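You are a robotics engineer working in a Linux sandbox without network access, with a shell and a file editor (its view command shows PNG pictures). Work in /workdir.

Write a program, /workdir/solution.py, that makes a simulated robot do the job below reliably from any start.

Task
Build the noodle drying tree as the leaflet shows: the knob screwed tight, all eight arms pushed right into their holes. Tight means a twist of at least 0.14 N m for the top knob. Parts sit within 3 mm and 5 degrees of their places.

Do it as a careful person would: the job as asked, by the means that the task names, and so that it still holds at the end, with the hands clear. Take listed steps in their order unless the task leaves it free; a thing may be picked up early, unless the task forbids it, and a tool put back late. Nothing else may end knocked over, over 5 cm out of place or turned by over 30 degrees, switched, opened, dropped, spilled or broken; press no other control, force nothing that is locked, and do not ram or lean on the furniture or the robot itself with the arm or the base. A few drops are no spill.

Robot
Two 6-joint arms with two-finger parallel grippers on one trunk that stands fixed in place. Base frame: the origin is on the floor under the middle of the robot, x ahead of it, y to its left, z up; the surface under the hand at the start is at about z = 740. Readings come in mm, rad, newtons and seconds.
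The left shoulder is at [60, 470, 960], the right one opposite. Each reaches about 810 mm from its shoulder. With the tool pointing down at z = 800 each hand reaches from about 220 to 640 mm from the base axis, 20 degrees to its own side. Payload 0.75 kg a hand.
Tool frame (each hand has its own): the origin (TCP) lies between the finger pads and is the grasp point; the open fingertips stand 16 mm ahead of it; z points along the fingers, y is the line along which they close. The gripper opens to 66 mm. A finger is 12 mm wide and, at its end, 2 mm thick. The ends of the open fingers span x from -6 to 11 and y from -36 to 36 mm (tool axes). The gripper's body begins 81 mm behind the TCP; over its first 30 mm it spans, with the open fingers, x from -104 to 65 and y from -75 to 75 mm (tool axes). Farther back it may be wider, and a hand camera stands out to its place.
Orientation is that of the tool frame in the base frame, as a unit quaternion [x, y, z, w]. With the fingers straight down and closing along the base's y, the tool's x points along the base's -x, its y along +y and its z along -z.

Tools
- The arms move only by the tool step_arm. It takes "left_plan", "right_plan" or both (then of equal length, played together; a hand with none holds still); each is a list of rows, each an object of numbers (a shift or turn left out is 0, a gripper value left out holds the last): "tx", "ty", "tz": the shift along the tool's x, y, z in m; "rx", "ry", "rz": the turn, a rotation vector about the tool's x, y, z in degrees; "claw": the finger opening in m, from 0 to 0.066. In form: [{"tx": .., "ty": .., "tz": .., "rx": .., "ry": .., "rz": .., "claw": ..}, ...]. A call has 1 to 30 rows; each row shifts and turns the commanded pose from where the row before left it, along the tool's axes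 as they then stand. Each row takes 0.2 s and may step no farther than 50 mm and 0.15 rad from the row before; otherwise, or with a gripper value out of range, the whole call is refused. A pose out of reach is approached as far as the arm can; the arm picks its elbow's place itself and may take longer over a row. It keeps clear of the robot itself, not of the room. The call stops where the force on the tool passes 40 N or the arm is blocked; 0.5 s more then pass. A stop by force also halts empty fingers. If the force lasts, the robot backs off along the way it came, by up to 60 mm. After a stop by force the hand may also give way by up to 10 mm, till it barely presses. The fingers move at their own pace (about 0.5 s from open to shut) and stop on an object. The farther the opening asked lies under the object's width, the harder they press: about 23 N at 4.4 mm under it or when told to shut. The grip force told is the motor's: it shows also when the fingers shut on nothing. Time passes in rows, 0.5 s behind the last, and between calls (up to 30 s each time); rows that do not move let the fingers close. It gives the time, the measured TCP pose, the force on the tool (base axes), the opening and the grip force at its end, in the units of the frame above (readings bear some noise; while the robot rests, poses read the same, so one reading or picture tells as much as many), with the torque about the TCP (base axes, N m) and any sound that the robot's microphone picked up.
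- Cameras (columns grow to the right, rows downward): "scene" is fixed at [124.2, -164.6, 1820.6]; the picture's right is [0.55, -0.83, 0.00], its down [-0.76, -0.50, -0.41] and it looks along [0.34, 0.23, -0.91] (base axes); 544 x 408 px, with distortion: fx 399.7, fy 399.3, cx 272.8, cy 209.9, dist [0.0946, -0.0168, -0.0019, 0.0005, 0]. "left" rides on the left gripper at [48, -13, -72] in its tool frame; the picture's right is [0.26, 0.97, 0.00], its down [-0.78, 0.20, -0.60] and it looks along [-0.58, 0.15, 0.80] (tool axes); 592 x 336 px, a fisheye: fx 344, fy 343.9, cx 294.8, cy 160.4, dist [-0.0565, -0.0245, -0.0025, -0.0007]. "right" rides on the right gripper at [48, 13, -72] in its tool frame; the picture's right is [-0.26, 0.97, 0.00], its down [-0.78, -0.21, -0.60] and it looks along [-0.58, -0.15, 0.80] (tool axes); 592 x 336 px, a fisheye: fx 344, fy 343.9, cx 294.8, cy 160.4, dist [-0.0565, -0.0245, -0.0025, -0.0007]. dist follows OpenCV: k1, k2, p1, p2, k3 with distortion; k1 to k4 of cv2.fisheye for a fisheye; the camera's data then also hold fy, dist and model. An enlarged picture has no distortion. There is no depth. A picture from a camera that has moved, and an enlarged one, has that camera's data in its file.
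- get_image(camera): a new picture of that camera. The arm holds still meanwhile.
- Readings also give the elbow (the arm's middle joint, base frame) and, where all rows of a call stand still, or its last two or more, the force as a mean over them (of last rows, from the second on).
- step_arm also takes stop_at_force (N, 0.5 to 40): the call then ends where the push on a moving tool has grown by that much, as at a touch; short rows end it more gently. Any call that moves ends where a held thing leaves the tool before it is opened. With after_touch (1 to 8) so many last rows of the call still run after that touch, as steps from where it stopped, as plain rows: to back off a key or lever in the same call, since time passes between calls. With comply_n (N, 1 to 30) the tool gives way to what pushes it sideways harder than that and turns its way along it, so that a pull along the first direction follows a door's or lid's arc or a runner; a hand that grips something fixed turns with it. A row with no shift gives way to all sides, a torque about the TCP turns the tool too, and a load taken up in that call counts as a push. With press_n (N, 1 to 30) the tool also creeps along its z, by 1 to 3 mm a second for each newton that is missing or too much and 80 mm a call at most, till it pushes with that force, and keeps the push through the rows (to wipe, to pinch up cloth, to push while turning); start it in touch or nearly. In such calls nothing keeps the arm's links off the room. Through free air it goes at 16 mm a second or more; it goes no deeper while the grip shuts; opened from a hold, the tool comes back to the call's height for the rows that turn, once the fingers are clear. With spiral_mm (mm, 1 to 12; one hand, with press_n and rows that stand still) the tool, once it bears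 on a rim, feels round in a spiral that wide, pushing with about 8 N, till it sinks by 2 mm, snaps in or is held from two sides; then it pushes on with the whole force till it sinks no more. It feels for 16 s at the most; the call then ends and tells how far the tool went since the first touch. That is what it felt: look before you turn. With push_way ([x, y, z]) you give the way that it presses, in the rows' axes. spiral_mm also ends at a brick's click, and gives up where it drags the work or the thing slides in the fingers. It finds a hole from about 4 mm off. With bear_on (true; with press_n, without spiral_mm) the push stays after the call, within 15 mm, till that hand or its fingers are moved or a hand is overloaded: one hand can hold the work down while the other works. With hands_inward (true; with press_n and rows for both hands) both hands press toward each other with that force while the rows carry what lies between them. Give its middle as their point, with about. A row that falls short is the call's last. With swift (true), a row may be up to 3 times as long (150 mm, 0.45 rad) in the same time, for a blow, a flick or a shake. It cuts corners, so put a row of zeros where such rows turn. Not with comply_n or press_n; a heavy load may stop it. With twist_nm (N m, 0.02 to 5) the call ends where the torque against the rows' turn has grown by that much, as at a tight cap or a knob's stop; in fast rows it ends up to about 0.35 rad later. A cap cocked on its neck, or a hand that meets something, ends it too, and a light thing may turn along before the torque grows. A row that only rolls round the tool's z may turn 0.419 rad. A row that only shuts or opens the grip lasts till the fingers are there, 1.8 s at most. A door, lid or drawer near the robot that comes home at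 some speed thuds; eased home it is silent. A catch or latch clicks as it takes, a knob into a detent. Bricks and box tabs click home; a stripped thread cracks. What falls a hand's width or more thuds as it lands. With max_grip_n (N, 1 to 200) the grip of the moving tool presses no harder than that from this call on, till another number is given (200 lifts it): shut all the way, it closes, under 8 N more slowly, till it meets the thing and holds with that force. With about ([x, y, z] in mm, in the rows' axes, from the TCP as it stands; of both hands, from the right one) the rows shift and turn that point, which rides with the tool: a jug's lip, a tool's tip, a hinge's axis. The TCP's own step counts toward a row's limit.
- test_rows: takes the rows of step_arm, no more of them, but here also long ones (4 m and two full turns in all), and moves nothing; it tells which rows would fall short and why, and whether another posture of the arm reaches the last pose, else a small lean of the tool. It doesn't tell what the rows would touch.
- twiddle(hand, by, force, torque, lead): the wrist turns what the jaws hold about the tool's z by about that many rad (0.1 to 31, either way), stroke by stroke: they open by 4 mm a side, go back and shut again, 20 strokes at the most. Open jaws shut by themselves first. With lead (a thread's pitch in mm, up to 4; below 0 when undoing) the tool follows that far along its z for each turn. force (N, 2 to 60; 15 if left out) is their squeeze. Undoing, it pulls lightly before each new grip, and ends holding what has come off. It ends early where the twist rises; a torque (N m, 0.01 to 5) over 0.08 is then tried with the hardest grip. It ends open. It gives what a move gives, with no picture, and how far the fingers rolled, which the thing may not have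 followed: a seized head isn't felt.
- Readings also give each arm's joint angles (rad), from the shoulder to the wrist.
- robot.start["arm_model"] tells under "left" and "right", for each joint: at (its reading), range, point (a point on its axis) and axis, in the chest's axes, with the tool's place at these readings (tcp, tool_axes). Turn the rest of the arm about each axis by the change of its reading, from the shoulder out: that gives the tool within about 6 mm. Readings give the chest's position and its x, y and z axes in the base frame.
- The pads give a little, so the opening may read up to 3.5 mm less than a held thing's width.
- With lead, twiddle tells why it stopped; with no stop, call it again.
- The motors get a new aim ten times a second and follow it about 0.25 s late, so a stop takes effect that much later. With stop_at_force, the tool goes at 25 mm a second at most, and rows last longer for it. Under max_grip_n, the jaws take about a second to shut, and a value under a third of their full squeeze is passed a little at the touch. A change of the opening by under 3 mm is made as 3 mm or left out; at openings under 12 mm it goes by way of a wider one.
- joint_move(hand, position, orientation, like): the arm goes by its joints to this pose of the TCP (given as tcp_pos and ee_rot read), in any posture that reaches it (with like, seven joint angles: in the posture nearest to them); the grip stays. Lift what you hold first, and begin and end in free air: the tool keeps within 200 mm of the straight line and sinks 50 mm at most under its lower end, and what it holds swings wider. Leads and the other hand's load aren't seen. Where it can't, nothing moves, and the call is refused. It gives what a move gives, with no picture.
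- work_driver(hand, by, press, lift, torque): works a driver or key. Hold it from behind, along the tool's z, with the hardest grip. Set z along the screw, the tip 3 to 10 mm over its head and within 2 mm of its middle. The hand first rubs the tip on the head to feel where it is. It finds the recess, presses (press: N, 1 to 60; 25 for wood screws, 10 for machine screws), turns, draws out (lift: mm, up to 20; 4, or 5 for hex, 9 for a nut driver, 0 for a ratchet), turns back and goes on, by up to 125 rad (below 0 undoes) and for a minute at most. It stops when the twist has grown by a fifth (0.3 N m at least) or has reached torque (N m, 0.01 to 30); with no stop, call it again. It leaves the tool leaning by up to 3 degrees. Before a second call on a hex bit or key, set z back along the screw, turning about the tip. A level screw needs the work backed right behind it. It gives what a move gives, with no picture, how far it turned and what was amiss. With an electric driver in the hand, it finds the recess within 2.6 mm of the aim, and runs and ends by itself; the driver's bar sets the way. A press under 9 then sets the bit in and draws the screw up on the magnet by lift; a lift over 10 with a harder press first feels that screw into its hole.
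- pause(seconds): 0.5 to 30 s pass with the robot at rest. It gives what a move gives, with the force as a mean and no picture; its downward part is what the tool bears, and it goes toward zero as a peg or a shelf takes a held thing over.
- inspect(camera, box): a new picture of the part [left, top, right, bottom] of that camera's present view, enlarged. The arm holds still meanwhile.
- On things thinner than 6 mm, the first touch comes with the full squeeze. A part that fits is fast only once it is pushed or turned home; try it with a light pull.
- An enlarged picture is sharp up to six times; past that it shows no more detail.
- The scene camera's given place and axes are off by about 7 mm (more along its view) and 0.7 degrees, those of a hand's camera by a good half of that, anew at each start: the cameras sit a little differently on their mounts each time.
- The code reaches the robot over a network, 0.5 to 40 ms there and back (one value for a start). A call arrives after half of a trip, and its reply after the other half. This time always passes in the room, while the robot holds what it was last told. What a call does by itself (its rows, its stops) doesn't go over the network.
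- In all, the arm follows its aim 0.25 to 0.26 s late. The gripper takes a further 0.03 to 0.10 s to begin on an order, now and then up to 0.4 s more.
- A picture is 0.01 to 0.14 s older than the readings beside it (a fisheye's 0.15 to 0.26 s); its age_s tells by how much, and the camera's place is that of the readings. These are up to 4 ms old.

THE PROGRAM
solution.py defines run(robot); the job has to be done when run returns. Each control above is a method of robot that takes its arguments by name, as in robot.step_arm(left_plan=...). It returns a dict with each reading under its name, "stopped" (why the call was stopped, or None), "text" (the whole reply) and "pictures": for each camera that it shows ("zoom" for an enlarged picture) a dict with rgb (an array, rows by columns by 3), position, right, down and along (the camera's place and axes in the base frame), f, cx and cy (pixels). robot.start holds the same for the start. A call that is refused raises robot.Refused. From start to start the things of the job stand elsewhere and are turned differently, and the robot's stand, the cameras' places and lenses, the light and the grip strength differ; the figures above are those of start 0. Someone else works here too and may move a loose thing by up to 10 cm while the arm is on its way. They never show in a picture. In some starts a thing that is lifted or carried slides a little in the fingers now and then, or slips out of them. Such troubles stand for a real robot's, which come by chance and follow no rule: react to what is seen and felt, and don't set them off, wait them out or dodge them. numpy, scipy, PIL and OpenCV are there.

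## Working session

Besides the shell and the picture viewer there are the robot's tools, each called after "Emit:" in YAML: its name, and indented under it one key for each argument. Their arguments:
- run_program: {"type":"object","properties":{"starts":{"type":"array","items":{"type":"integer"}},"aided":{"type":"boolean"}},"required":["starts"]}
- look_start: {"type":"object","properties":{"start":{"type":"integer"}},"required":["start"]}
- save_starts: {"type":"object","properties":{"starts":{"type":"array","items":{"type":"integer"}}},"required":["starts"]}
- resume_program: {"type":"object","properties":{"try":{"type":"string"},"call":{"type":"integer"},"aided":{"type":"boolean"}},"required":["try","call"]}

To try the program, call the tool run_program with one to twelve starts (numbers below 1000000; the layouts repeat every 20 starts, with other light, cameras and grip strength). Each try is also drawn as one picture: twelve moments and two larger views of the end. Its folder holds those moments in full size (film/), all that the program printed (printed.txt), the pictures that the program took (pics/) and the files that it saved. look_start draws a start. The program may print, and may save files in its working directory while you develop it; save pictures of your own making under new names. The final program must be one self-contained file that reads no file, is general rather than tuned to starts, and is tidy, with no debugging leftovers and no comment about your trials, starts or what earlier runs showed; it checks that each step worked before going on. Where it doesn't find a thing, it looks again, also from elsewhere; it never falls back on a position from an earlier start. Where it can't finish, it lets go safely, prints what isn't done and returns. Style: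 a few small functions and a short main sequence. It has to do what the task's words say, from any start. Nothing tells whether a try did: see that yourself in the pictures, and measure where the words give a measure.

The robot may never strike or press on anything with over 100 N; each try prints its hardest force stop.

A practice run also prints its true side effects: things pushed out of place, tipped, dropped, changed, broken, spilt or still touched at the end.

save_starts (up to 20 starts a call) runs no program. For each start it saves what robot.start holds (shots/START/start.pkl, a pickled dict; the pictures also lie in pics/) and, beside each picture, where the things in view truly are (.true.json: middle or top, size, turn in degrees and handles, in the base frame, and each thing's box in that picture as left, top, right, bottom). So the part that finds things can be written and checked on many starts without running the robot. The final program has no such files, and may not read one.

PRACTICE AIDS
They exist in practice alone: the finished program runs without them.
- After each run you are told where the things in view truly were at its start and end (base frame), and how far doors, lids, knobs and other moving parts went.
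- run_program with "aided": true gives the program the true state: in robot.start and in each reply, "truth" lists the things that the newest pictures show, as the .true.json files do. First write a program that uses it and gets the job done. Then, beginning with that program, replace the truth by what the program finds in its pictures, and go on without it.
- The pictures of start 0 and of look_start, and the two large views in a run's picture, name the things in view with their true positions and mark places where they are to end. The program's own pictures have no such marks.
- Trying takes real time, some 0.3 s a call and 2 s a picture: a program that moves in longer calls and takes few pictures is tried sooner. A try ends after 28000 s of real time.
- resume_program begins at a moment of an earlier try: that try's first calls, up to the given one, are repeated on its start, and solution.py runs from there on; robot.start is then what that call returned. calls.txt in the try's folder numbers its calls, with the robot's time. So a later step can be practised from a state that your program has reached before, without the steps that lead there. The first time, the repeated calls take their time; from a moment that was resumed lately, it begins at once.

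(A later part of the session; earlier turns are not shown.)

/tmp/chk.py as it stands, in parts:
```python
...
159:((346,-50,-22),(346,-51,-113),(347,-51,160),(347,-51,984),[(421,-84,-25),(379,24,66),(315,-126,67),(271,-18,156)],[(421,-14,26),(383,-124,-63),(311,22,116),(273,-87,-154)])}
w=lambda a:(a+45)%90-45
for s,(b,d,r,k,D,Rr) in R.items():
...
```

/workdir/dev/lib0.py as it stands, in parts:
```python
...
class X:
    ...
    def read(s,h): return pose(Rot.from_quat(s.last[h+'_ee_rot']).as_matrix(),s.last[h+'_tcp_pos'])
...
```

View /tmp/a.png

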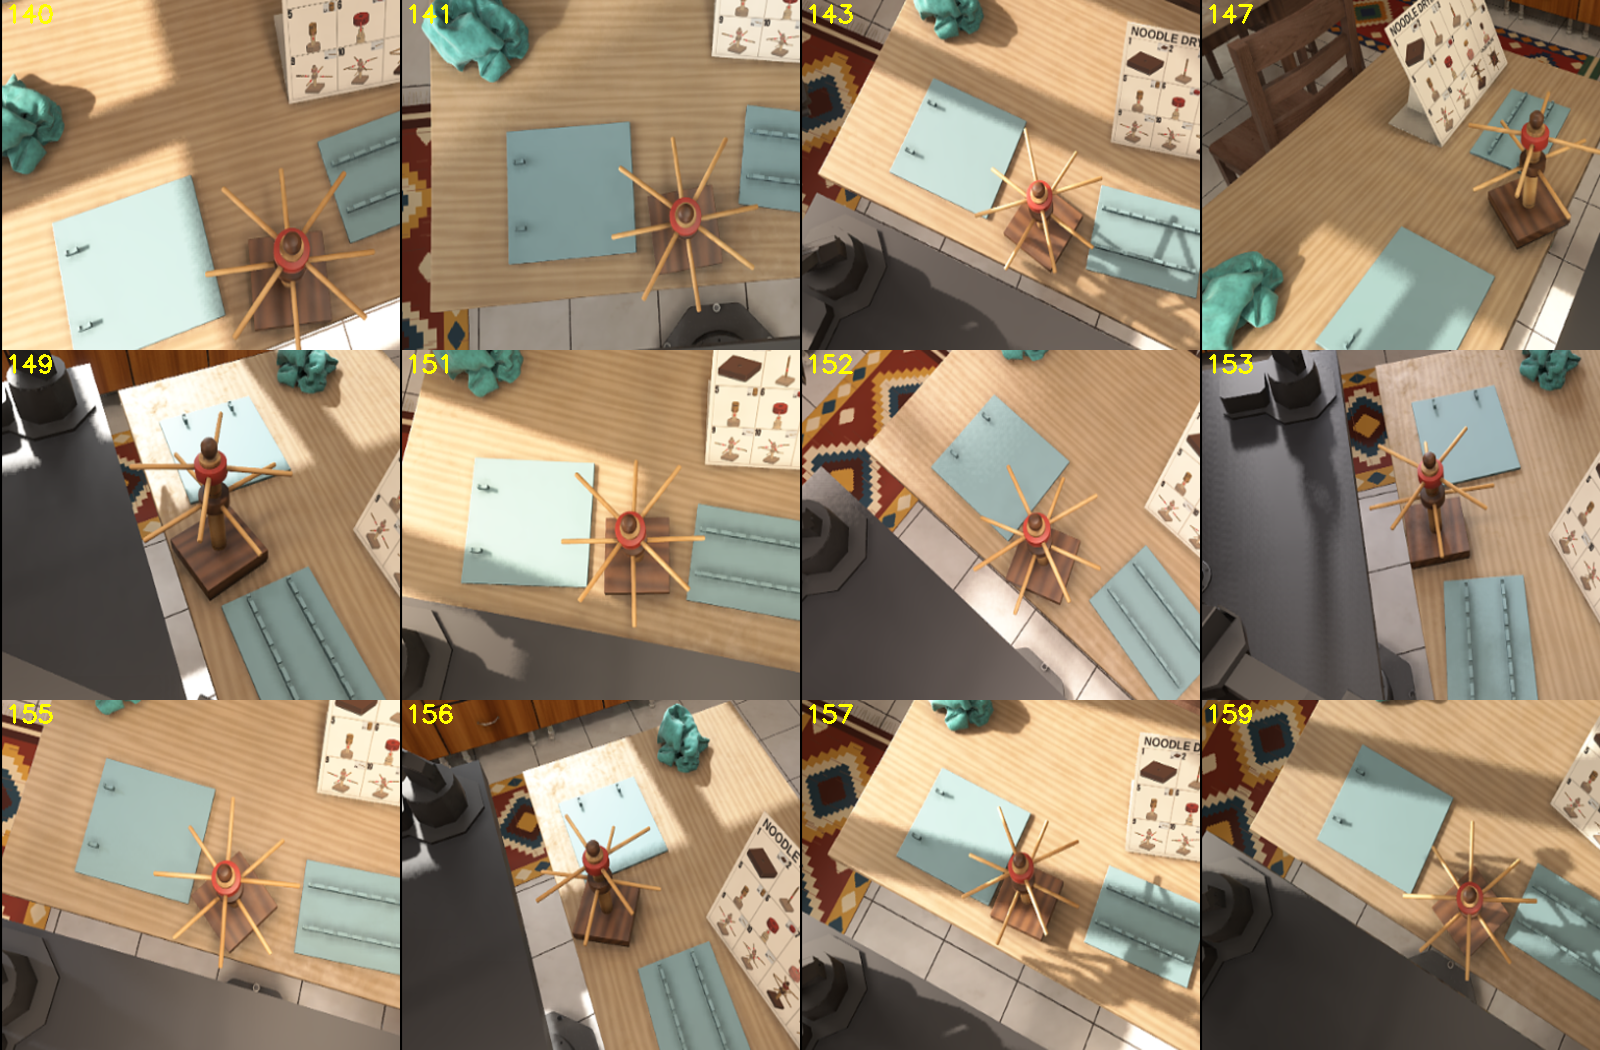

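```bash
cd /workdir; cp solution.py bak/solution_src14.py
```

```text
(no output)
```

Emit:
run_program:
  starts: [162,164,165,166,168,170,174,178,161,172,175,179]

```text
start 162: the program ran to its end; ended at 2781 s after 1519 calls; force stops 0; side effects: none; picture: runs/101_start162/film.png
truly, at the start (base frame, mm): weighted tree base middle [467.0, -35.0, 756.0], turned 72.0 degrees; square post middle [438.0, 375.0, 765.0], turned -90.0 degrees; long sleeve middle [430.0, 330.0, 798.0], turned 83.0 degrees; dark hub middle [321.0, 304.0, 760.0], turned -16.0 degrees; short sleeve middle [602.0, 277.0, 760.0], turned -127.0 degrees; red hub middle [455.0, 229.0, 760.0], turned -88.0 degrees; thick washer middle [506.0, 312.0, 752.0], turned 109.0 degrees; dowel arm middle [421.0, -182.0, 762.0], turned -7.0 degrees; dowel arm middle [417.0, -217.0, 762.0], turned -7.0 degrees; dowel arm middle [413.0, -252.0, 762.0], turned -7.0 degrees; dowel arm middle [409.0, -286.0, 762.0], turned -7.0 degrees; dowel arm middle [405.0, -321.0, 762.0], turned -7.0 degrees; dowel arm middle [401.0, -356.0, 762.0], turned -7.0 degrees; dowel arm middle [397.0, -391.0, 762.0], turned -7.0 degrees; dowel arm middle [393.0, -425.0, 762.0], turned -7.0 degrees; top knob middle [465.0, 161.0, 762.0], turned -179.0 degrees
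truly, at the end (base frame, mm): weighted tree base middle [340.0, -41.0, 756.0], turned 67.0 degrees; long sleeve middle [340.0, -42.0, 822.0], turned -35.0 degrees; dark hub middle [341.0, -41.0, 884.0], turned -23.0 degrees; short sleeve middle [341.0, -41.0, 916.0], turned -151.0 degrees; red hub middle [342.0, -42.0, 948.0], turned 159.0 degrees; thick washer middle [342.0, -42.0, 965.0], turned 105.0 degrees; dowel arm middle [416.0, -74.0, 881.0], turned -24.0 degrees; dowel arm middle [373.0, 34.0, 881.0], turned -113.0 degrees; dowel arm middle [309.0, -116.0, 881.0], turned -113.0 degrees; dowel arm middle [266.0, -10.0, 881.0], turned 158.0 degrees; dowel arm middle [416.0, -9.0, 945.0], turned 24.0 degrees; dowel arm middle [375.0, -117.0, 945.0], turned -66.0 degrees; dowel arm middle [308.0, 33.0, 945.0], turned 114.0 degrees; dowel arm middle [267.0, -74.0, 945.0], turned -157.0 degrees; top knob middle [342.0, -42.0, 984.0], turned -119.0 degrees; dowel board middle [406.0, -307.0, 751.0], turned -97.0 degrees
Trying again: the dowel did not go in.

start 164: the program ran to its end; ended at 4109 s after 2330 calls; force stops 0; side effects: hw tree arm5 on the floor; picture: runs/101_start164/film.png
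truly, at the start (base frame, mm): weighted tree base middle [475.0, 81.0, 756.0], turned -72.0 degrees; square post middle [438.0, 475.0, 765.0], turned -90.0 degrees; long sleeve middle [534.0, 373.0, 798.0], turned 19.0 degrees; dark hub middle [347.0, 398.0, 760.0], turned -56.0 degrees; short sleeve middle [603.0, 213.0, 760.0], turned -155.0 degrees; red hub middle [347.0, 259.0, 760.0], turned -84.0 degrees; thick washer middle [457.0, 528.0, 744.0], turned 23.0 degrees; dowel arm middle [478.0, -88.0, 762.0], turned 1.0 degrees; dowel arm middle [479.0, -123.0, 762.0], turned 1.0 degrees; dowel arm middle [479.0, -158.0, 762.0], turned 1.0 degrees; dowel arm middle [480.0, -193.0, 762.0], turned 1.0 degrees; dowel arm middle [481.0, -228.0, 762.0], turned 1.0 degrees; dowel arm middle [481.0, -263.0, 762.0], turned 1.0 degrees; dowel arm middle [482.0, -298.0, 762.0], turned 1.0 degrees; dowel arm middle [482.0, -333.0, 762.0], turned 1.0 degrees; top knob middle [487.0, 323.0, 762.0], turned -6.0 degrees
truly, at the end (base frame, mm): weighted tree base middle [339.0, 71.0, 756.0], turned -66.0 degrees; long sleeve middle [340.0, 71.0, 822.0], turned -107.0 degrees; dark hub middle [340.0, 70.0, 884.0], turned -156.0 degrees; red hub middle [341.0, 70.0, 948.0], turned 26.0 degrees; thick washer middle [341.0, 70.0, 965.0], turned -139.0 degrees; dowel arm middle [414.0, 105.0, 881.0], turned -155.0 degrees; dowel arm middle [374.0, -4.0, 881.0], turned 114.0 degrees; dowel arm middle [306.0, 145.0, 881.0], turned 114.0 degrees; dowel arm middle [265.0, 38.0, 881.0], turned 23.0 degrees; dowel arm middle [423.0, 38.0, 942.0], turned -22.0 degrees; dowel arm middle [228.0, 210.0, 5.0], turned -45.0 degrees; dowel arm middle [313.0, -7.0, 945.0], turned 70.0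 degrees; dowel arm middle [263.0, 96.0, 945.0], turned 161.0 degrees; top knob middle [341.0, 70.0, 984.0], turned -45.0 degrees; hub board middle [440.0, 364.0, 751.0], turned -89.0 degrees
Trying again: the dark hub is no longer where it was.
Trying again: the dowel did not go in.
Trying again: the dowel did not go in.
Trying again: the dowel or the tree is not seen where it should be.
Trying again: the fingers did not close on the dowel.
Trying again: the fingers did not close on the dowel.
Trying again: the fingers did not close on the dowel.
Trying again: the fingers did not close on the dowel.
Trying again: the fingers did not close on the dowel.
Trying again: the fingers did not close on the dowel.
Trying again: the fingers did not close on the dowel.
Trying again: the fingers did not close on the dowel.
Trying again: the fingers did not close on the dowel.
Trying again: the fingers did not close on the dowel.
Trying again: the fingers did not close on the dowel.
Trying again: the fingers did not close on the dowel.
Trying again: the fingers did not close on the dowel.
Trying again: the fingers did not close on the dowel.
Trying again: the fingers did not close on the dowel.
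Stopped: it did not work out in many tries. Not done: last check of the arms.

start 165: the program ran to its end; ended at 2548 s after 1429 calls; force stops 0; side effects: none; picture: runs/101_start165/film.png
truly, at the start (base frame, mm): weighted tree base middle [491.0, -72.0, 756.0], turned -112.0 degrees; square post middle [489.0, 333.0, 765.0], turned -96.0 degrees; long sleeve middle [563.0, 236.0, 798.0], turned 134.0 degrees; dark hub middle [361.0, 263.0, 760.0], turned 1.0 degrees; short sleeve middle [704.0, 217.0, 760.0], turned -168.0 degrees; red hub middle [506.0, 151.0, 760.0], turned 5.0 degrees; thick washer middle [483.0, 243.0, 752.0], turned -96.0 degrees; dowel arm middle [508.0, -219.0, 762.0], turned 1.0 degrees; dowel arm middle [509.0, -254.0, 762.0], turned 1.0 degrees; dowel arm middle [510.0, -289.0, 762.0], turned 1.0 degrees; dowel arm middle [511.0, -324.0, 762.0], turned 1.0 degrees; dowel arm middle [512.0, -359.0, 762.0], turned 1.0 degrees; dowel arm middle [513.0, -394.0, 762.0], turned 1.0 degrees; dowel arm middle [514.0, -429.0, 762.0], turned 1.0 degrees; dowel arm middle [514.0, -464.0, 762.0], turned 1.0 degrees; top knob middle [474.0, 75.0, 762.0], turned 83.0 degrees
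truly, at the end (base frame, mm): weighted tree base middle [384.0, -69.0, 756.0], turned -114.0 degrees; long sleeve middle [384.0, -69.0, 822.0], turned 47.0 degrees; dark hub middle [385.0, -69.0, 884.0], turned -23.0 degrees; short sleeve middle [385.0, -69.0, 916.0], turned -152.0 degrees; red hub middle [385.0, -69.0, 948.0], turned 68.0 degrees; thick washer middle [385.0, -69.0, 965.0], turned -62.0 degrees; dowel arm middle [460.0, -101.0, 881.0], turned 157.0 degrees; dowel arm middle [416.0, 7.0, 881.0], turned 68.0 degrees; dowel arm middle [354.0, -144.0, 881.0], turned 68.0 degrees; dowel arm middle [310.0, -36.0, 881.0], turned 156.0 degrees; dowel arm middle [462.0, -38.0, 945.0], turned 22.0 degrees; dowel arm middle [417.0, -144.0, 945.0], turned -68.0 degrees; dowel arm middle [352.0, 7.0, 945.0], turned 114.0 degrees; dowel arm middle [311.0, -102.0, 945.0], turned 25.0 degrees; top knob middle [386.0, -69.0, 984.0], turned 131.0 degrees

start 166: the program ran to its end; ended at 2535 s after 1405 calls; force stops 0; side effects: none; picture: runs/101_start166/film.png
truly, at the start (base frame, mm): weighted tree base middle [504.0, 71.0, 756.0], turned -163.0 degrees; square post middle [527.0, 486.0, 765.0], turned -99.0 degrees; long sleeve middle [598.0, 394.0, 798.0], turned -136.0 degrees; dark hub middle [402.0, 442.0, 760.0], turned 166.0 degrees; short sleeve middle [648.0, 232.0, 755.0], turned 77.0 degrees; red hub middle [366.0, 308.0, 760.0], turned -142.0 degrees; thick washer middle [534.0, 379.0, 752.0], turned -118.0 degrees; dowel arm middle [481.0, -83.0, 762.0], turned 9.0 degrees; dowel arm middle [487.0, -117.0, 762.0], turned 9.0 degrees; dowel arm middle [493.0, -152.0, 762.0], turned 9.0 degrees; dowel arm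 middle [498.0, -186.0, 762.0], turned 9.0 degrees; dowel arm middle [504.0, -221.0, 762.0], turned 9.0 degrees; dowel arm middle [510.0, -255.0, 762.0], turned 9.0 degrees; dowel arm middle [515.0, -290.0, 762.0], turned 9.0 degrees; dowel arm middle [521.0, -325.0, 762.0], turned 9.0 degrees; top knob middle [457.0, 241.0, 762.0], turned 40.0 degrees
truly, at the end (base frame, mm): weighted tree base middle [377.0, 108.0, 756.0], turned -160.0 degrees; long sleeve middle [377.0, 108.0, 822.0], turned 108.0 degrees; dark hub middle [377.0, 108.0, 884.0], turned -161.0 degrees; short sleeve middle [377.0, 108.0, 916.0], turned 21.0 degrees; red hub middle [377.0, 107.0, 948.0], turned -67.0 degrees; thick washer middle [377.0, 107.0, 965.0], turned -114.0 degrees; dowel arm middle [455.0, 133.0, 881.0], turned -162.0 degrees; dowel arm middle [404.0, 30.0, 881.0], turned 109.0 degrees; dowel arm middle [352.0, 185.0, 881.0], turned 108.0 degrees; dowel arm middle [300.0, 81.0, 881.0], turned 19.0 degrees; dowel arm middle [452.0, 75.0, 945.0], turned -23.0 degrees; dowel arm middle [407.0, 184.0, 945.0], turned 70.0 degrees; dowel arm middle [343.0, 31.0, 945.0], turned 66.0 degrees; dowel arm middle [301.0, 138.0, 945.0], turned 158.0 degrees; top knob middle [377.0, 107.0, 984.0], turned 23.0 degrees
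Trying again: the knob did not go in.

start 168: the program ran to its end; ended at 2703 s after 1481 calls; force stops 1, the hardest at 40 N; side effects: none; picture: runs/101_start168/film.png
truly, at the start (base frame, mm): weighted tree base middle [488.0, -94.0, 756.0], turned -2.0 degrees; square post middle [494.0, 324.0, 765.0], turned -82.0 degrees; long sleeve middle [589.0, 242.0, 798.0], turned 173.0 degrees; dark hub middle [386.0, 245.0, 760.0], turned 158.0 degrees; short sleeve middle [593.0, 85.0, 768.0], turned -144.0 degrees; red hub middle [413.0, 141.0, 760.0], turned 156.0 degrees; thick washer middle [507.0, 193.0, 752.0], turned 90.0 degrees; dowel arm middle [532.0, -231.0, 762.0], turned -6.0 degrees; dowel arm middle [528.0, -266.0, 762.0], turned -6.0 degrees; dowel arm middle [525.0, -301.0, 762.0], turned -6.0 degrees; dowel arm middle [521.0, -336.0, 762.0], turned -6.0 degrees; dowel arm middle [517.0, -371.0, 762.0], turned -6.0 degrees; dowel arm middle [514.0, -405.0, 762.0], turned -6.0 degrees; dowel arm middle [510.0, -440.0, 762.0], turned -6.0 degrees; dowel arm middle [506.0, -475.0, 762.0], turned -6.0 degrees; top knob middle [449.0, 58.0, 762.0], turned 105.0 degrees
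truly, at the end (base frame, mm): weighted tree base middle [361.0, -87.0, 756.0], turned 4.0 degrees; long sleeve middle [361.0, -87.0, 822.0], turned 89.0 degrees; dark hub middle [362.0, -87.0, 884.0], turned 94.0 degrees; short sleeve middle [362.0, -88.0, 916.0], turned -100.0 degrees; red hub middle [362.0, -88.0, 948.0], turned -173.0 degrees; thick washer middle [362.0, -88.0, 965.0], turned 17.0 degrees; dowel arm middle [443.0, -83.0, 881.0], turned 3.0 degrees; dowel arm middle [369.0, -169.0, 881.0], turned 95.0 degrees; dowel arm middle [356.0, -6.0, 881.0], turned 94.0 degrees; dowel arm middle [280.0, -94.0, 881.0], turned 4.0 degrees; dowel arm middle [428.0, -137.0, 945.0], turned -36.0 degrees; dowel arm middle [412.0, -23.0, 945.0], turned -127.0 degrees; dowel arm middle [312.0, -152.0, 945.0], turned 52.0 degrees; dowel arm middle [296.0, -36.0, 944.0], turned 142.0 degrees; top knob middle [362.0, -88.0, 984.0], turned 41.0 degrees
Trying again: the left arm fell short: stopped in row 5 (left hand): the force on the tool passed its limit at 40 N (the readings are from after the stop); the commanded pose is now the measured one.

start 170: the program ran to its end; ended at 2494 s after 1406 calls; force stops 0; side effects: none; picture: runs/101_start170/film.png
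truly, at the start (base frame, mm): weighted tree base middle [445.0, 25.0, 756.0], turned 40.0 degrees; square post middle [400.0, 454.0, 765.0], turned -82.0 degrees; long sleeve middle [504.0, 357.0, 798.0], turned 50.0 degrees; dark hub middle [385.0, 341.0, 760.0], turned 88.0 degrees; short sleeve middle [533.0, 214.0, 768.0], turned -24.0 degrees; red hub middle [288.0, 206.0, 758.0], turned 17.0 degrees; thick washer middle [470.0, 417.0, 752.0], turned 35.0 degrees; dowel arm middle [449.0, -136.0, 762.0], turned 3.0 degrees; dowel arm middle [451.0, -171.0, 762.0], turned 3.0 degrees; dowel arm middle [453.0, -206.0, 762.0], turned 3.0 degrees; dowel arm middle [454.0, -241.0, 762.0], turned 3.0 degrees; dowel arm middle [456.0, -275.0, 762.0], turned 3.0 degrees; dowel arm middle [457.0, -310.0, 762.0], turned 3.0 degrees; dowel arm middle [459.0, -345.0, 762.0], turned 3.0 degrees; dowel arm middle [461.0, -380.0, 762.0], turned 3.0 degrees; top knob middle [359.0, 231.0, 762.0], turned -119.0 degrees
truly, at the end (base frame, mm): weighted tree base middle [345.0, 65.0, 756.0], turned 36.0 degrees; long sleeve middle [345.0, 64.0, 822.0], turned -75.0 degrees; dark hub middle [346.0, 65.0, 884.0], turned 127.0 degrees; short sleeve middle [346.0, 65.0, 916.0], turned 113.0 degrees; red hub middle [347.0, 64.0, 948.0], turned 128.0 degrees; thick washer middle [347.0, 64.0, 965.0], turned 37.0 degrees; dowel arm middle [411.0, 115.0, 881.0], turned 38.0 degrees; dowel arm middle [395.0, -1.0, 881.0], turned 127.0 degrees; dowel arm middle [298.0, 131.0, 881.0], turned 125.0 degrees; dowel arm middle [281.0, 15.0, 881.0], turned 37.0 degrees; dowel arm middle [428.0, 52.0, 945.0], turned -9.0 degrees; dowel arm middle [359.0, 146.0, 945.0], turned -99.0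 degrees; dowel arm middle [337.0, -17.0, 945.0], turned -96.0 degrees; dowel arm middle [265.0, 73.0, 945.0], turned 174.0 degrees; top knob middle [347.0, 64.0, 984.0], turned -121.0 degrees; hub board middle [413.0, 340.0, 751.0], turned -82.0 degrees

start 174: the program ran to its end; ended at 2715 s after 1499 calls; force stops 0; side effects: none; picture: runs/101_start174/film.png
truly, at the start (base frame, mm): weighted tree base middle [507.0, 21.0, 756.0], turned -16.0 degrees; square post middle [481.0, 436.0, 765.0], turned -91.0 degrees; long sleeve middle [496.0, 314.0, 798.0], turned -80.0 degrees; dark hub middle [332.0, 354.0, 758.0], turned 69.0 degrees; short sleeve middle [753.0, 333.0, 760.0], turned -6.0 degrees; red hub middle [357.0, 205.0, 760.0], turned 73.0 degrees; thick washer middle [512.0, 381.0, 752.0], turned -81.0 degrees; dowel arm middle [542.0, -134.0, 762.0], turned -8.0 degrees; dowel arm middle [536.0, -168.0, 762.0], turned -8.0 degrees; dowel arm middle [531.0, -203.0, 762.0], turned -8.0 degrees; dowel arm middle [526.0, -238.0, 762.0], turned -8.0 degrees; dowel arm middle [521.0, -272.0, 762.0], turned -8.0 degrees; dowel arm middle [516.0, -307.0, 762.0], turned -8.0 degrees; dowel arm middle [511.0, -341.0, 762.0], turned -8.0 degrees; dowel arm middle [506.0, -376.0, 762.0], turned -8.0 degrees; top knob middle [508.0, 202.0, 762.0], turned -142.0 degrees
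truly, at the end (base frame, mm): weighted tree base middle [388.0, 60.0, 756.0], turned -15.0 degrees; square post middle [388.0, 60.0, 863.0], turned -105.0 degrees; long sleeve middle [388.0, 59.0, 822.0], turned -32.0 degrees; dark hub middle [388.0, 60.0, 884.0], turned -105.0 degrees; short sleeve middle [388.0, 60.0, 916.0], turned -121.0 degrees; red hub middle [389.0, 60.0, 948.0], turned 165.0 degrees; thick washer middle [389.0, 60.0, 965.0], turned 173.0 degrees; dowel arm middle [467.0, 38.0, 881.0], turned 164.0 degrees; dowel arm middle [410.0, 139.0, 881.0], turned 75.0 degrees; dowel arm middle [368.0, -19.0, 881.0], turned 76.0 degrees; dowel arm middle [310.0, 83.0, 881.0], turned -17.0 degrees; dowel arm middle [319.0, 18.0, 945.0], turned 31.0 degrees; dowel arm middle [460.0, 100.0, 945.0], turned -150.0 degrees; dowel arm middle [431.0, -11.0, 945.0], turned -59.0 degrees; dowel arm middle [347.0, 130.0, 945.0], turned -59.0 degrees; top knob middle [389.0, 60.0, 984.0], turned -153.0 degrees
Trying again: out of reach for the left arm.
Trying again: the dowel is no longer where it was.
Trying again: the dowel is no longer where it was.

start 178: the program ran to its end; ended at 2534 s after 1417 calls; force stops 0; side effects: none; picture: runs/101_start178/film.png
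truly, at the start (base frame, mm): weighted tree base middle [485.0, 31.0, 756.0], turned -121.0 degrees; square post middle [488.0, 425.0, 765.0], turned -90.0 degrees; long sleeve middle [517.0, 340.0, 798.0], turned 70.0 degrees; dark hub middle [358.0, 335.0, 760.0], turned 130.0 degrees; short sleeve middle [633.0, 163.0, 760.0], turned 6.0 degrees; red hub middle [418.0, 197.0, 760.0], turned -147.0 degrees; thick washer middle [487.0, 465.0, 750.0], turned -178.0 degrees; dowel arm middle [464.0, -120.0, 762.0], turned 5.0 degrees; dowel arm middle [467.0, -155.0, 762.0], turned 5.0 degrees; dowel arm middle [470.0, -190.0, 762.0], turned 5.0 degrees; dowel arm middle [474.0, -225.0, 762.0], turned 5.0 degrees; dowel arm middle [477.0, -260.0, 762.0], turned 5.0 degrees; dowel arm middle [480.0, -295.0, 762.0], turned 5.0 degrees; dowel arm middle [484.0, -329.0, 762.0], turned 5.0 degrees; dowel arm middle [487.0, -364.0, 762.0], turned 5.0 degrees; top knob middle [522.0, 225.0, 762.0], turned 149.0 degrees
truly, at the end (base frame, mm): weighted tree base middle [385.0, 61.0, 756.0], turned -127.0 degrees; long sleeve middle [385.0, 60.0, 822.0], turned 109.0 degrees; dark hub middle [385.0, 60.0, 884.0], turned 52.0 degrees; short sleeve middle [385.0, 61.0, 916.0], turned 103.0 degrees; red hub middle [385.0, 60.0, 948.0], turned 143.0 degrees; thick washer middle [385.0, 60.0, 965.0], turned 24.0 degrees; dowel arm middle [450.0, 10.0, 881.0], turned 142.0 degrees; dowel arm middle [435.0, 126.0, 881.0], turned 53.0 degrees; dowel arm middle [336.0, -5.0, 881.0], turned 53.0 degrees; dowel arm middle [321.0, 111.0, 881.0], turned 142.0 degrees; dowel arm middle [466.0, 71.0, 945.0], turned 8.0 degrees; dowel arm middle [397.0, -21.0, 945.0], turned 98.0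 degrees; dowel arm middle [374.0, 141.0, 945.0], turned -82.0 degrees; dowel arm middle [304.0, 48.0, 945.0], turned 8.0 degrees; top knob middle [385.0, 60.0, 984.0], turned 133.0 degrees

start 161: the program ran to its end; ended at 2691 s after 1505 calls; force stops 0; side effects: none; picture: runs/101_start161/film.png
truly, at the start (base frame, mm): weighted tree base middle [557.0, 115.0, 756.0], turned -173.0 degrees; square post middle [488.0, 475.0, 765.0], turned -90.0 degrees; long sleeve middle [574.0, 412.0, 798.0], turned -168.0 degrees; dark hub middle [399.0, 364.0, 760.0], turned -109.0 degrees; short sleeve middle [639.0, 273.0, 760.0], turned -178.0 degrees; red hub middle [492.0, 260.0, 760.0], turned 130.0 degrees; thick washer middle [511.0, 378.0, 752.0], turned 111.0 degrees; dowel arm middle [526.0, -69.0, 762.0], turned -11.0 degrees; dowel arm middle [519.0, -103.0, 762.0], turned -11.0 degrees; dowel arm middle [513.0, -137.0, 762.0], turned -11.0 degrees; dowel arm middle [506.0, -172.0, 762.0], turned -11.0 degrees; dowel arm middle [499.0, -206.0, 762.0], turned -11.0 degrees; dowel arm middle [492.0, -240.0, 762.0], turned -11.0 degrees; dowel arm middle [485.0, -275.0, 762.0], turned -11.0 degrees; dowel arm middle [479.0, -309.0, 762.0], turned -11.0 degrees; top knob middle [370.0, 142.0, 754.0], turned -24.0 degrees
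truly, at the end (base frame, mm): weighted tree base middle [378.0, 92.0, 756.0], turned -175.0 degrees; long sleeve middle [378.0, 92.0, 822.0], turned -131.0 degrees; dark hub middle [379.0, 91.0, 884.0], turned -85.0 degrees; short sleeve middle [379.0, 91.0, 916.0], turned 39.0 degrees; red hub middle [379.0, 91.0, 948.0], turned -172.0 degrees; thick washer middle [379.0, 91.0, 965.0], turned 121.0 degrees; dowel arm middle [460.0, 98.0, 881.0], turned -175.0 degrees; dowel arm middle [386.0, 10.0, 881.0], turned 95.0 degrees; dowel arm middle [372.0, 173.0, 881.0], turned 94.0 degrees; dowel arm middle [297.0, 85.0, 881.0], turned 4.0 degrees; dowel arm middle [444.0, 41.0, 945.0], turned 142.0 degrees; dowel arm middle [429.0, 156.0, 945.0], turned 52.0 degrees; dowel arm middle [329.0, 26.0, 945.0], turned 52.0 degrees; dowel arm middle [314.0, 140.0, 945.0], turned 143.0 degrees; top knob middle [379.0, 91.0, 984.0], turned 157.0 degrees; hub board middle [485.0, 360.0, 751.0], turned -90.0 degrees
Trying again: the short sleeve is no longer where it was.

start 172: the program ran to its end; ended at 2561 s after 1430 calls; force stops 0; side effects: none; picture: runs/101_start172/film.png
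truly, at the start (base frame, mm): weighted tree base middle [586.0, 35.0, 756.0], turned -167.0 degrees; square post middle [489.0, 414.0, 765.0], turned -92.0 degrees; long sleeve middle [442.0, 477.0, 790.0], turned -80.0 degrees; dark hub middle [418.0, 351.0, 760.0], turned -178.0 degrees; short sleeve middle [715.0, 238.0, 760.0], turned 148.0 degrees; red hub middle [355.0, 237.0, 760.0], turned 176.0 degrees; thick washer middle [571.0, 349.0, 752.0], turned 20.0 degrees; dowel arm middle [466.0, -136.0, 762.0], turned -13.0 degrees; dowel arm middle [458.0, -171.0, 762.0], turned -13.0 degrees; dowel arm middle [450.0, -205.0, 762.0], turned -13.0 degrees; dowel arm middle [442.0, -239.0, 762.0], turned -13.0 degrees; dowel arm middle [434.0, -273.0, 762.0], turned -13.0 degrees; dowel arm middle [427.0, -307.0, 762.0], turned -13.0 degrees; dowel arm middle [419.0, -341.0, 762.0], turned -13.0 degrees; dowel arm middle [411.0, -375.0, 762.0], turned -13.0 degrees; top knob middle [428.0, 208.0, 762.0], turned -166.0 degrees
truly, at the end (base frame, mm): weighted tree base middle [374.0, 55.0, 756.0], turned -163.0 degrees; long sleeve middle [374.0, 54.0, 822.0], turned 148.0 degrees; dark hub middle [374.0, 54.0, 884.0], turned -164.0 degrees; short sleeve middle [374.0, 54.0, 916.0], turned 28.0 degrees; red hub middle [374.0, 53.0, 948.0], turned -72.0 degrees; thick washer middle [374.0, 53.0, 965.0], turned -63.0 degrees; dowel arm middle [453.0, 75.0, 881.0], turned 15.0 degrees; dowel arm middle [397.0, -25.0, 881.0], turned 106.0 degrees; dowel arm middle [352.0, 133.0, 881.0], turned 106.0 degrees; dowel arm middle [295.0, 30.0, 881.0], turned -163.0 degrees; dowel arm middle [448.0, 15.0, 945.0], turned -28.0 degrees; dowel arm middle [411.0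, 127.0, 945.0], turned -116.0 degrees; dowel arm middle [338.0, -20.0, 945.0], turned -117.0 degrees; dowel arm middle [301.0, 89.0, 945.0], turned 154.0 degrees; top knob middle [375.0, 53.0, 984.0], turned 169.0 degrees

start 175: the program ran to its end; ended at 2460 s after 1395 calls; force stops 0; side effects: none; picture: runs/101_start175/film.png
truly, at the start (base frame, mm): weighted tree base middle [427.0, 35.0, 756.0], turned -121.0 degrees; square post middle [445.0, 419.0, 765.0], turned -90.0 degrees; long sleeve middle [530.0, 339.0, 798.0], turned -138.0 degrees; dark hub middle [363.0, 329.0, 760.0], turned -90.0 degrees; short sleeve middle [649.0, 157.0, 760.0], turned 171.0 degrees; red hub middle [372.0, 248.0, 760.0], turned -105.0 degrees; thick washer middle [345.0, 468.0, 749.0], turned -95.0 degrees; dowel arm middle [379.0, -135.0, 762.0], turned 4.0 degrees; dowel arm middle [381.0, -170.0, 762.0], turned 4.0 degrees; dowel arm middle [383.0, -205.0, 762.0], turned 4.0 degrees; dowel arm middle [386.0, -240.0, 762.0], turned 4.0 degrees; dowel arm middle [388.0, -274.0, 762.0], turned 4.0 degrees; dowel arm middle [391.0, -309.0, 762.0], turned 4.0 degrees; dowel arm middle [393.0, -344.0, 762.0], turned 4.0 degrees; dowel arm middle [396.0, -379.0, 762.0], turned 4.0 degrees; top knob middle [480.0, 215.0, 762.0], turned 175.0 degrees
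truly, at the end (base frame, mm): weighted tree base middle [344.0, 48.0, 756.0], turned -124.0 degrees; square post middle [345.0, 48.0, 863.0], turned -124.0 degrees; long sleeve middle [345.0, 48.0, 822.0], turned -97.0 degrees; dark hub middle [345.0, 48.0, 884.0], turned -34.0 degrees; short sleeve middle [345.0, 49.0, 916.0], turned -116.0 degrees; red hub middle [345.0, 48.0, 948.0], turned 147.0 degrees; thick washer middle [345.0, 48.0, 965.0], turned 112.0 degrees; dowel arm middle [412.0, 2.0, 881.0], turned -35.0 degrees; dowel arm middle [391.0, 116.0, 881.0], turned -124.0 degrees; dowel arm middle [299.0, -19.0, 881.0], turned -125.0 degrees; dowel arm middle [277.0, 94.0, 881.0], turned 146.0 degrees; dowel arm middle [427.0, 65.0, 945.0], turned 12.0 degrees; dowel arm middle [362.0, -33.0, 945.0], turned -78.0 degrees; dowel arm middle [328.0, 128.0, 945.0], turned 102.0 degrees; dowel arm middle [265.0, 31.0, 945.0], turned -168.0 degrees; top knob middle [345.0, 48.0, 984.0], turned 173.0 degrees

start 179: the program ran to its end; ended at 2533 s after 1403 calls; force stops 0; side effects: none; picture: runs/101_start179/film.png
truly, at the start (base frame, mm): weighted tree base middle [445.0, -42.0, 756.0], turned -19.0 degrees; square post middle [438.0, 375.0, 765.0], turned -90.0 degrees; long sleeve middle [553.0, 258.0, 798.0], turned -135.0 degrees; dark hub middle [355.0, 285.0, 760.0], turned -90.0 degrees; short sleeve middle [583.0, 201.0, 760.0], turned 165.0 degrees; red hub middle [322.0, 185.0, 760.0], turned -90.0 degrees; thick washer middle [509.0, 425.0, 744.0], turned 177.0 degrees; dowel arm middle [437.0, -179.0, 762.0], turned 0.0 degrees; dowel arm middle [437.0, -214.0, 762.0], turned 0.0 degrees; dowel arm middle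 [437.0, -249.0, 762.0], turned 0.0 degrees; dowel arm middle [437.0, -284.0, 762.0], turned 0.0 degrees; dowel arm middle [437.0, -319.0, 762.0], turned 0.0 degrees; dowel arm middle [437.0, -354.0, 762.0], turned 0.0 degrees; dowel arm middle [437.0, -389.0, 762.0], turned 0.0 degrees; dowel arm middle [437.0, -424.0, 762.0], turned 0.0 degrees; top knob middle [473.0, 146.0, 762.0], turned -90.0 degrees
truly, at the end (base frame, mm): weighted tree base middle [349.0, -48.0, 756.0], turned -23.0 degrees; long sleeve middle [349.0, -49.0, 822.0], turned 128.0 degrees; dark hub middle [349.0, -49.0, 884.0], turned -113.0 degrees; short sleeve middle [349.0, -50.0, 916.0], turned 110.0 degrees; red hub middle [349.0, -50.0, 948.0], turned 158.0 degrees; thick washer middle [349.0, -49.0, 965.0], turned 37.0 degrees; dowel arm middle [424.0, -82.0, 881.0], turned -24.0 degrees; dowel arm middle [380.0, 26.0, 881.0], turned 67.0 degrees; dowel arm middle [316.0, -124.0, 881.0], turned 67.0 degrees; dowel arm middle [274.0, -17.0, 881.0], turned 157.0 degrees; dowel arm middle [424.0, -16.0, 945.0], turned 24.0 degrees; dowel arm middle [381.0, -125.0, 945.0], turned -68.0 degrees; dowel arm middle [314.0, 25.0, 945.0], turned 115.0 degrees; dowel arm middle [275.0, -83.0, 945.0], turned -155.0 degrees; top knob middle [349.0, -50.0, 984.0], turned 178.0 degrees
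```

```bash
cd /workdir; cmp solution.py runs/101_start164/solution.py && echo same; python3 - <<'EOF'
import re
s=open('/tmp/chk.py').read()
new='''R={
162:((340,-41,67),(341,-41,-23),(342,-42,159),(342,-42,984),[(416,-74,-24),(373,34,-113),(309,-116,-113),(266,-10,158)],[(416,-9,24),(375,-117,-66),(308,33,114),(267,-74,-157)]),
164:((339,71,-66),(340,70,-156),(341,70,26),(341,70,984),[(414,105,-155),(374,-4,114),(306,145,114),(265,38,23)],[(423,38,-22),(313,-7,70),(263,96,161)]),
165:((384,-69,-114),(385,-69,-23),(385,-69,68),(386,-69,984),[(460,-101,157),(416,7,68),(354,-144,68),(310,-36,156)],[(462,-38,22),(417,-144,-68),(352,7,114),(311,-102,25)]),
166:((377,108,-160),(377,108,-161),(377,107,-67),(377,107,984),[(455,133,-162),(404,30,109),(352,185,108),(300,81,19)],[(452,75,-23),(407,184,70),(343,31,66),(301,138,158)]),
168:((361,-87,4),(362,-87,94),(362,-88,-173),(362,-88,984),[(443,-83,3),(369,-169,95),(356,-6,94),(280,-94,4)],[(428,-137,-36),(412,-23,-127),(312,-152,52),(296,-36,142)]),
170:((345,65,36),(346,65,127),(347,64,128),(347,64,984),[(411,115,38),(395,-1,127),(298,131,125),(281,15,37)],[(428,52,-9),(359,146,-99),(337,-17,-96),(265,73,174)]),
174:((388,60,-15),(388,60,-105),(389,60,165),(389,60,984),[(467,38,164),(410,139,75),(368,-19,76),(310,83,-17)],[(319,18,31),(460,100,-150),(431,-11,-59),(347,130,-59)]),
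178:((385,61,-127),(385,60,52),(385,60,143),(385,60,984),[(450,10,142),(435,126,53),(336,-5,53),(321,111,142)],[(466,71,8),(397,-21,98),(374,141,-82),(304,48,8)]),
161:((378,92,-175),(379,91,-85),(379,91,-172),(379,91,984),[(460,98,-175),(386,10,95),(372,173,94),(297,85,4)],[(444,41,142),(429,156,52),(329,26,52),(314,140,143)]),
172:((374,55,-163),(374,54,-164),(374,53,-72),(375,53,984),[(453,75,15),(397,-25,106),(352,133,106),(295,30,-163)],[(448,15,-28),(411,127,-116),(338,-20,-117),(301,89,154)]),
175:((344,48,-124),(345,48,-34),(345,48,147),(345,48,984),[(412,2,-35),(391,116,-124),(299,-19,-125),(277,94,146)],[(427,65,12),(362,-33,-78),(328,128,102),(265,31,-168)]),
179:((349,-48,-23),(349,-49,-113),(349,-50,158),(349,-50,984),[(424,-82,-24),(380,26,67),(316,-124,67),(274,-17,157)],[(424,-16,24),(381,-125,-68),(314,25,115),(275,-83,-155)])}
'''
exec(s[:s.index('R={')]+new+s[s.index('w=lambda'):])
EOF
ls runs/101_start164/pics | wc -l; ls runs/101_start164/film; head -5 runs/101_start164/calls.txt; ls runs/101_start164/pics | tail -4; cat runs/101_start164/pics/$(ls runs/101_start164/pics | grep json | tail -1) | head -c 700
```

```text
same
162 arms out of seat max 0.3 mm sideways max 1.3 mm turn max 1 deg | hub yaw to base 0 2 | knob off axis 2.2
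164 arms out of seat max 6.0 mm sideways max 3.3 mm turn max 3 deg | hub yaw to base 0 2 | knob off axis 2.2
165 arms out of seat max 1.0 mm sideways max 1.5 mm turn max 2 deg | hub yaw to base 1 2 | knob off axis 2.0
166 arms out of seat max 1.3 mm sideways max 3.0 mm turn max 2 deg | hub yaw to base -1 3 | knob off axis 1.0
168 arms out of seat max 2.0 mm sideways max 2.0 mm turn max 2 deg | hub yaw to base 0 3 | knob off axis 1.4
170 arms out of seat max 0.9 mm sideways max 2.0 mm turn max 2 deg | hub yaw to base 1 2 | knob off axis 2.2
174 arms out of seat max 0.5 mm sideways max 2.0 mm turn max 2 deg | hub yaw to base 0 0 | knob off axis 1.0
178 arms out of seat max 0.8 mm sideways max 1.4 mm turn max 1 deg | hub yaw to base -1 0 | knob off axis 1.0
161 arms out of seat max 0.3 mm sideways max 1.2 mm turn max 1 deg | hub yaw to base 0 3 | knob off axis 1.4
172 arms out of seat max 1.2 mm sideways max 1.6 mm turn max 1 deg | hub yaw to base -1 1 | knob off axis 2.2
175 arms out of seat max 1.7 mm sideways max 0.7 mm turn max 1 deg | hub yaw to base 0 1 | knob off axis 1.0
179 arms out of seat max 0.8 mm sideways max 2.9 mm turn max 2 deg | hub yaw to base 0 1 | knob off axis 2.0
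712
00_0s.png
01_86s.png
02_203s.png
03_403s.png
04_772s.png
05_1063s.png
06_1320s.png
07_1802s.png
08_2467s.png
09_3035s.png
10_3544s.png
11_4109s.png
1 0.9 s joint_move
2 7.4 s step_arm
3 9.3 s step_arm
4 10.1 s joint_move
5 13.0 s step_arm
990_zoom.json
990_zoom.png
992_left.json
992_left.png
{"position": [355.9, 247.4, 920.4], "right": [-0.2737, -0.328, 0.9042], "down": [-0.3791, 0.9007, 0.212], "along": [-0.884, -0.2847, -0.3709], "f": 344.0, "cx": 294.8, "cy": 160.4, "fy": 343.9, "dist": [-0.0565, -0.0245, -0.0025, -0.0007], "model": "fisheye", "age_s": 0.236}
```

View /workdir/runs/101_start164/film.png

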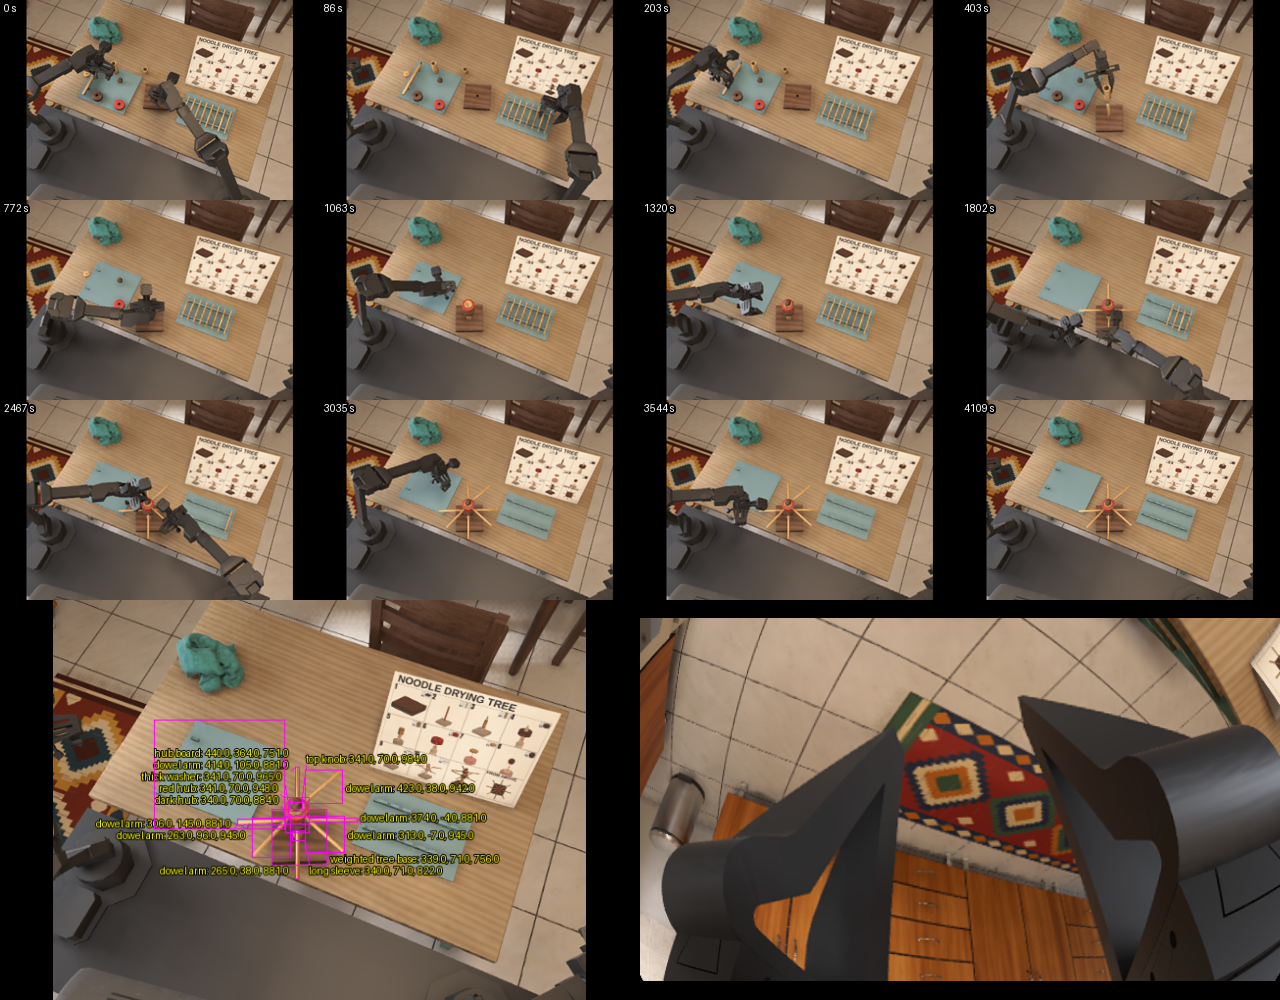

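```bash
cd /workdir && cmp solution.py bak/solution_src14.py && echo identical && wc -l solution.py && python3 -m py_compile solution.py && echo compiles && grep -nE "open\(|pickle|np\.load|imread|imwrite|truth|\.save\(" solution.py | head
```

```text
identical
2137 solution.py
compiles
```

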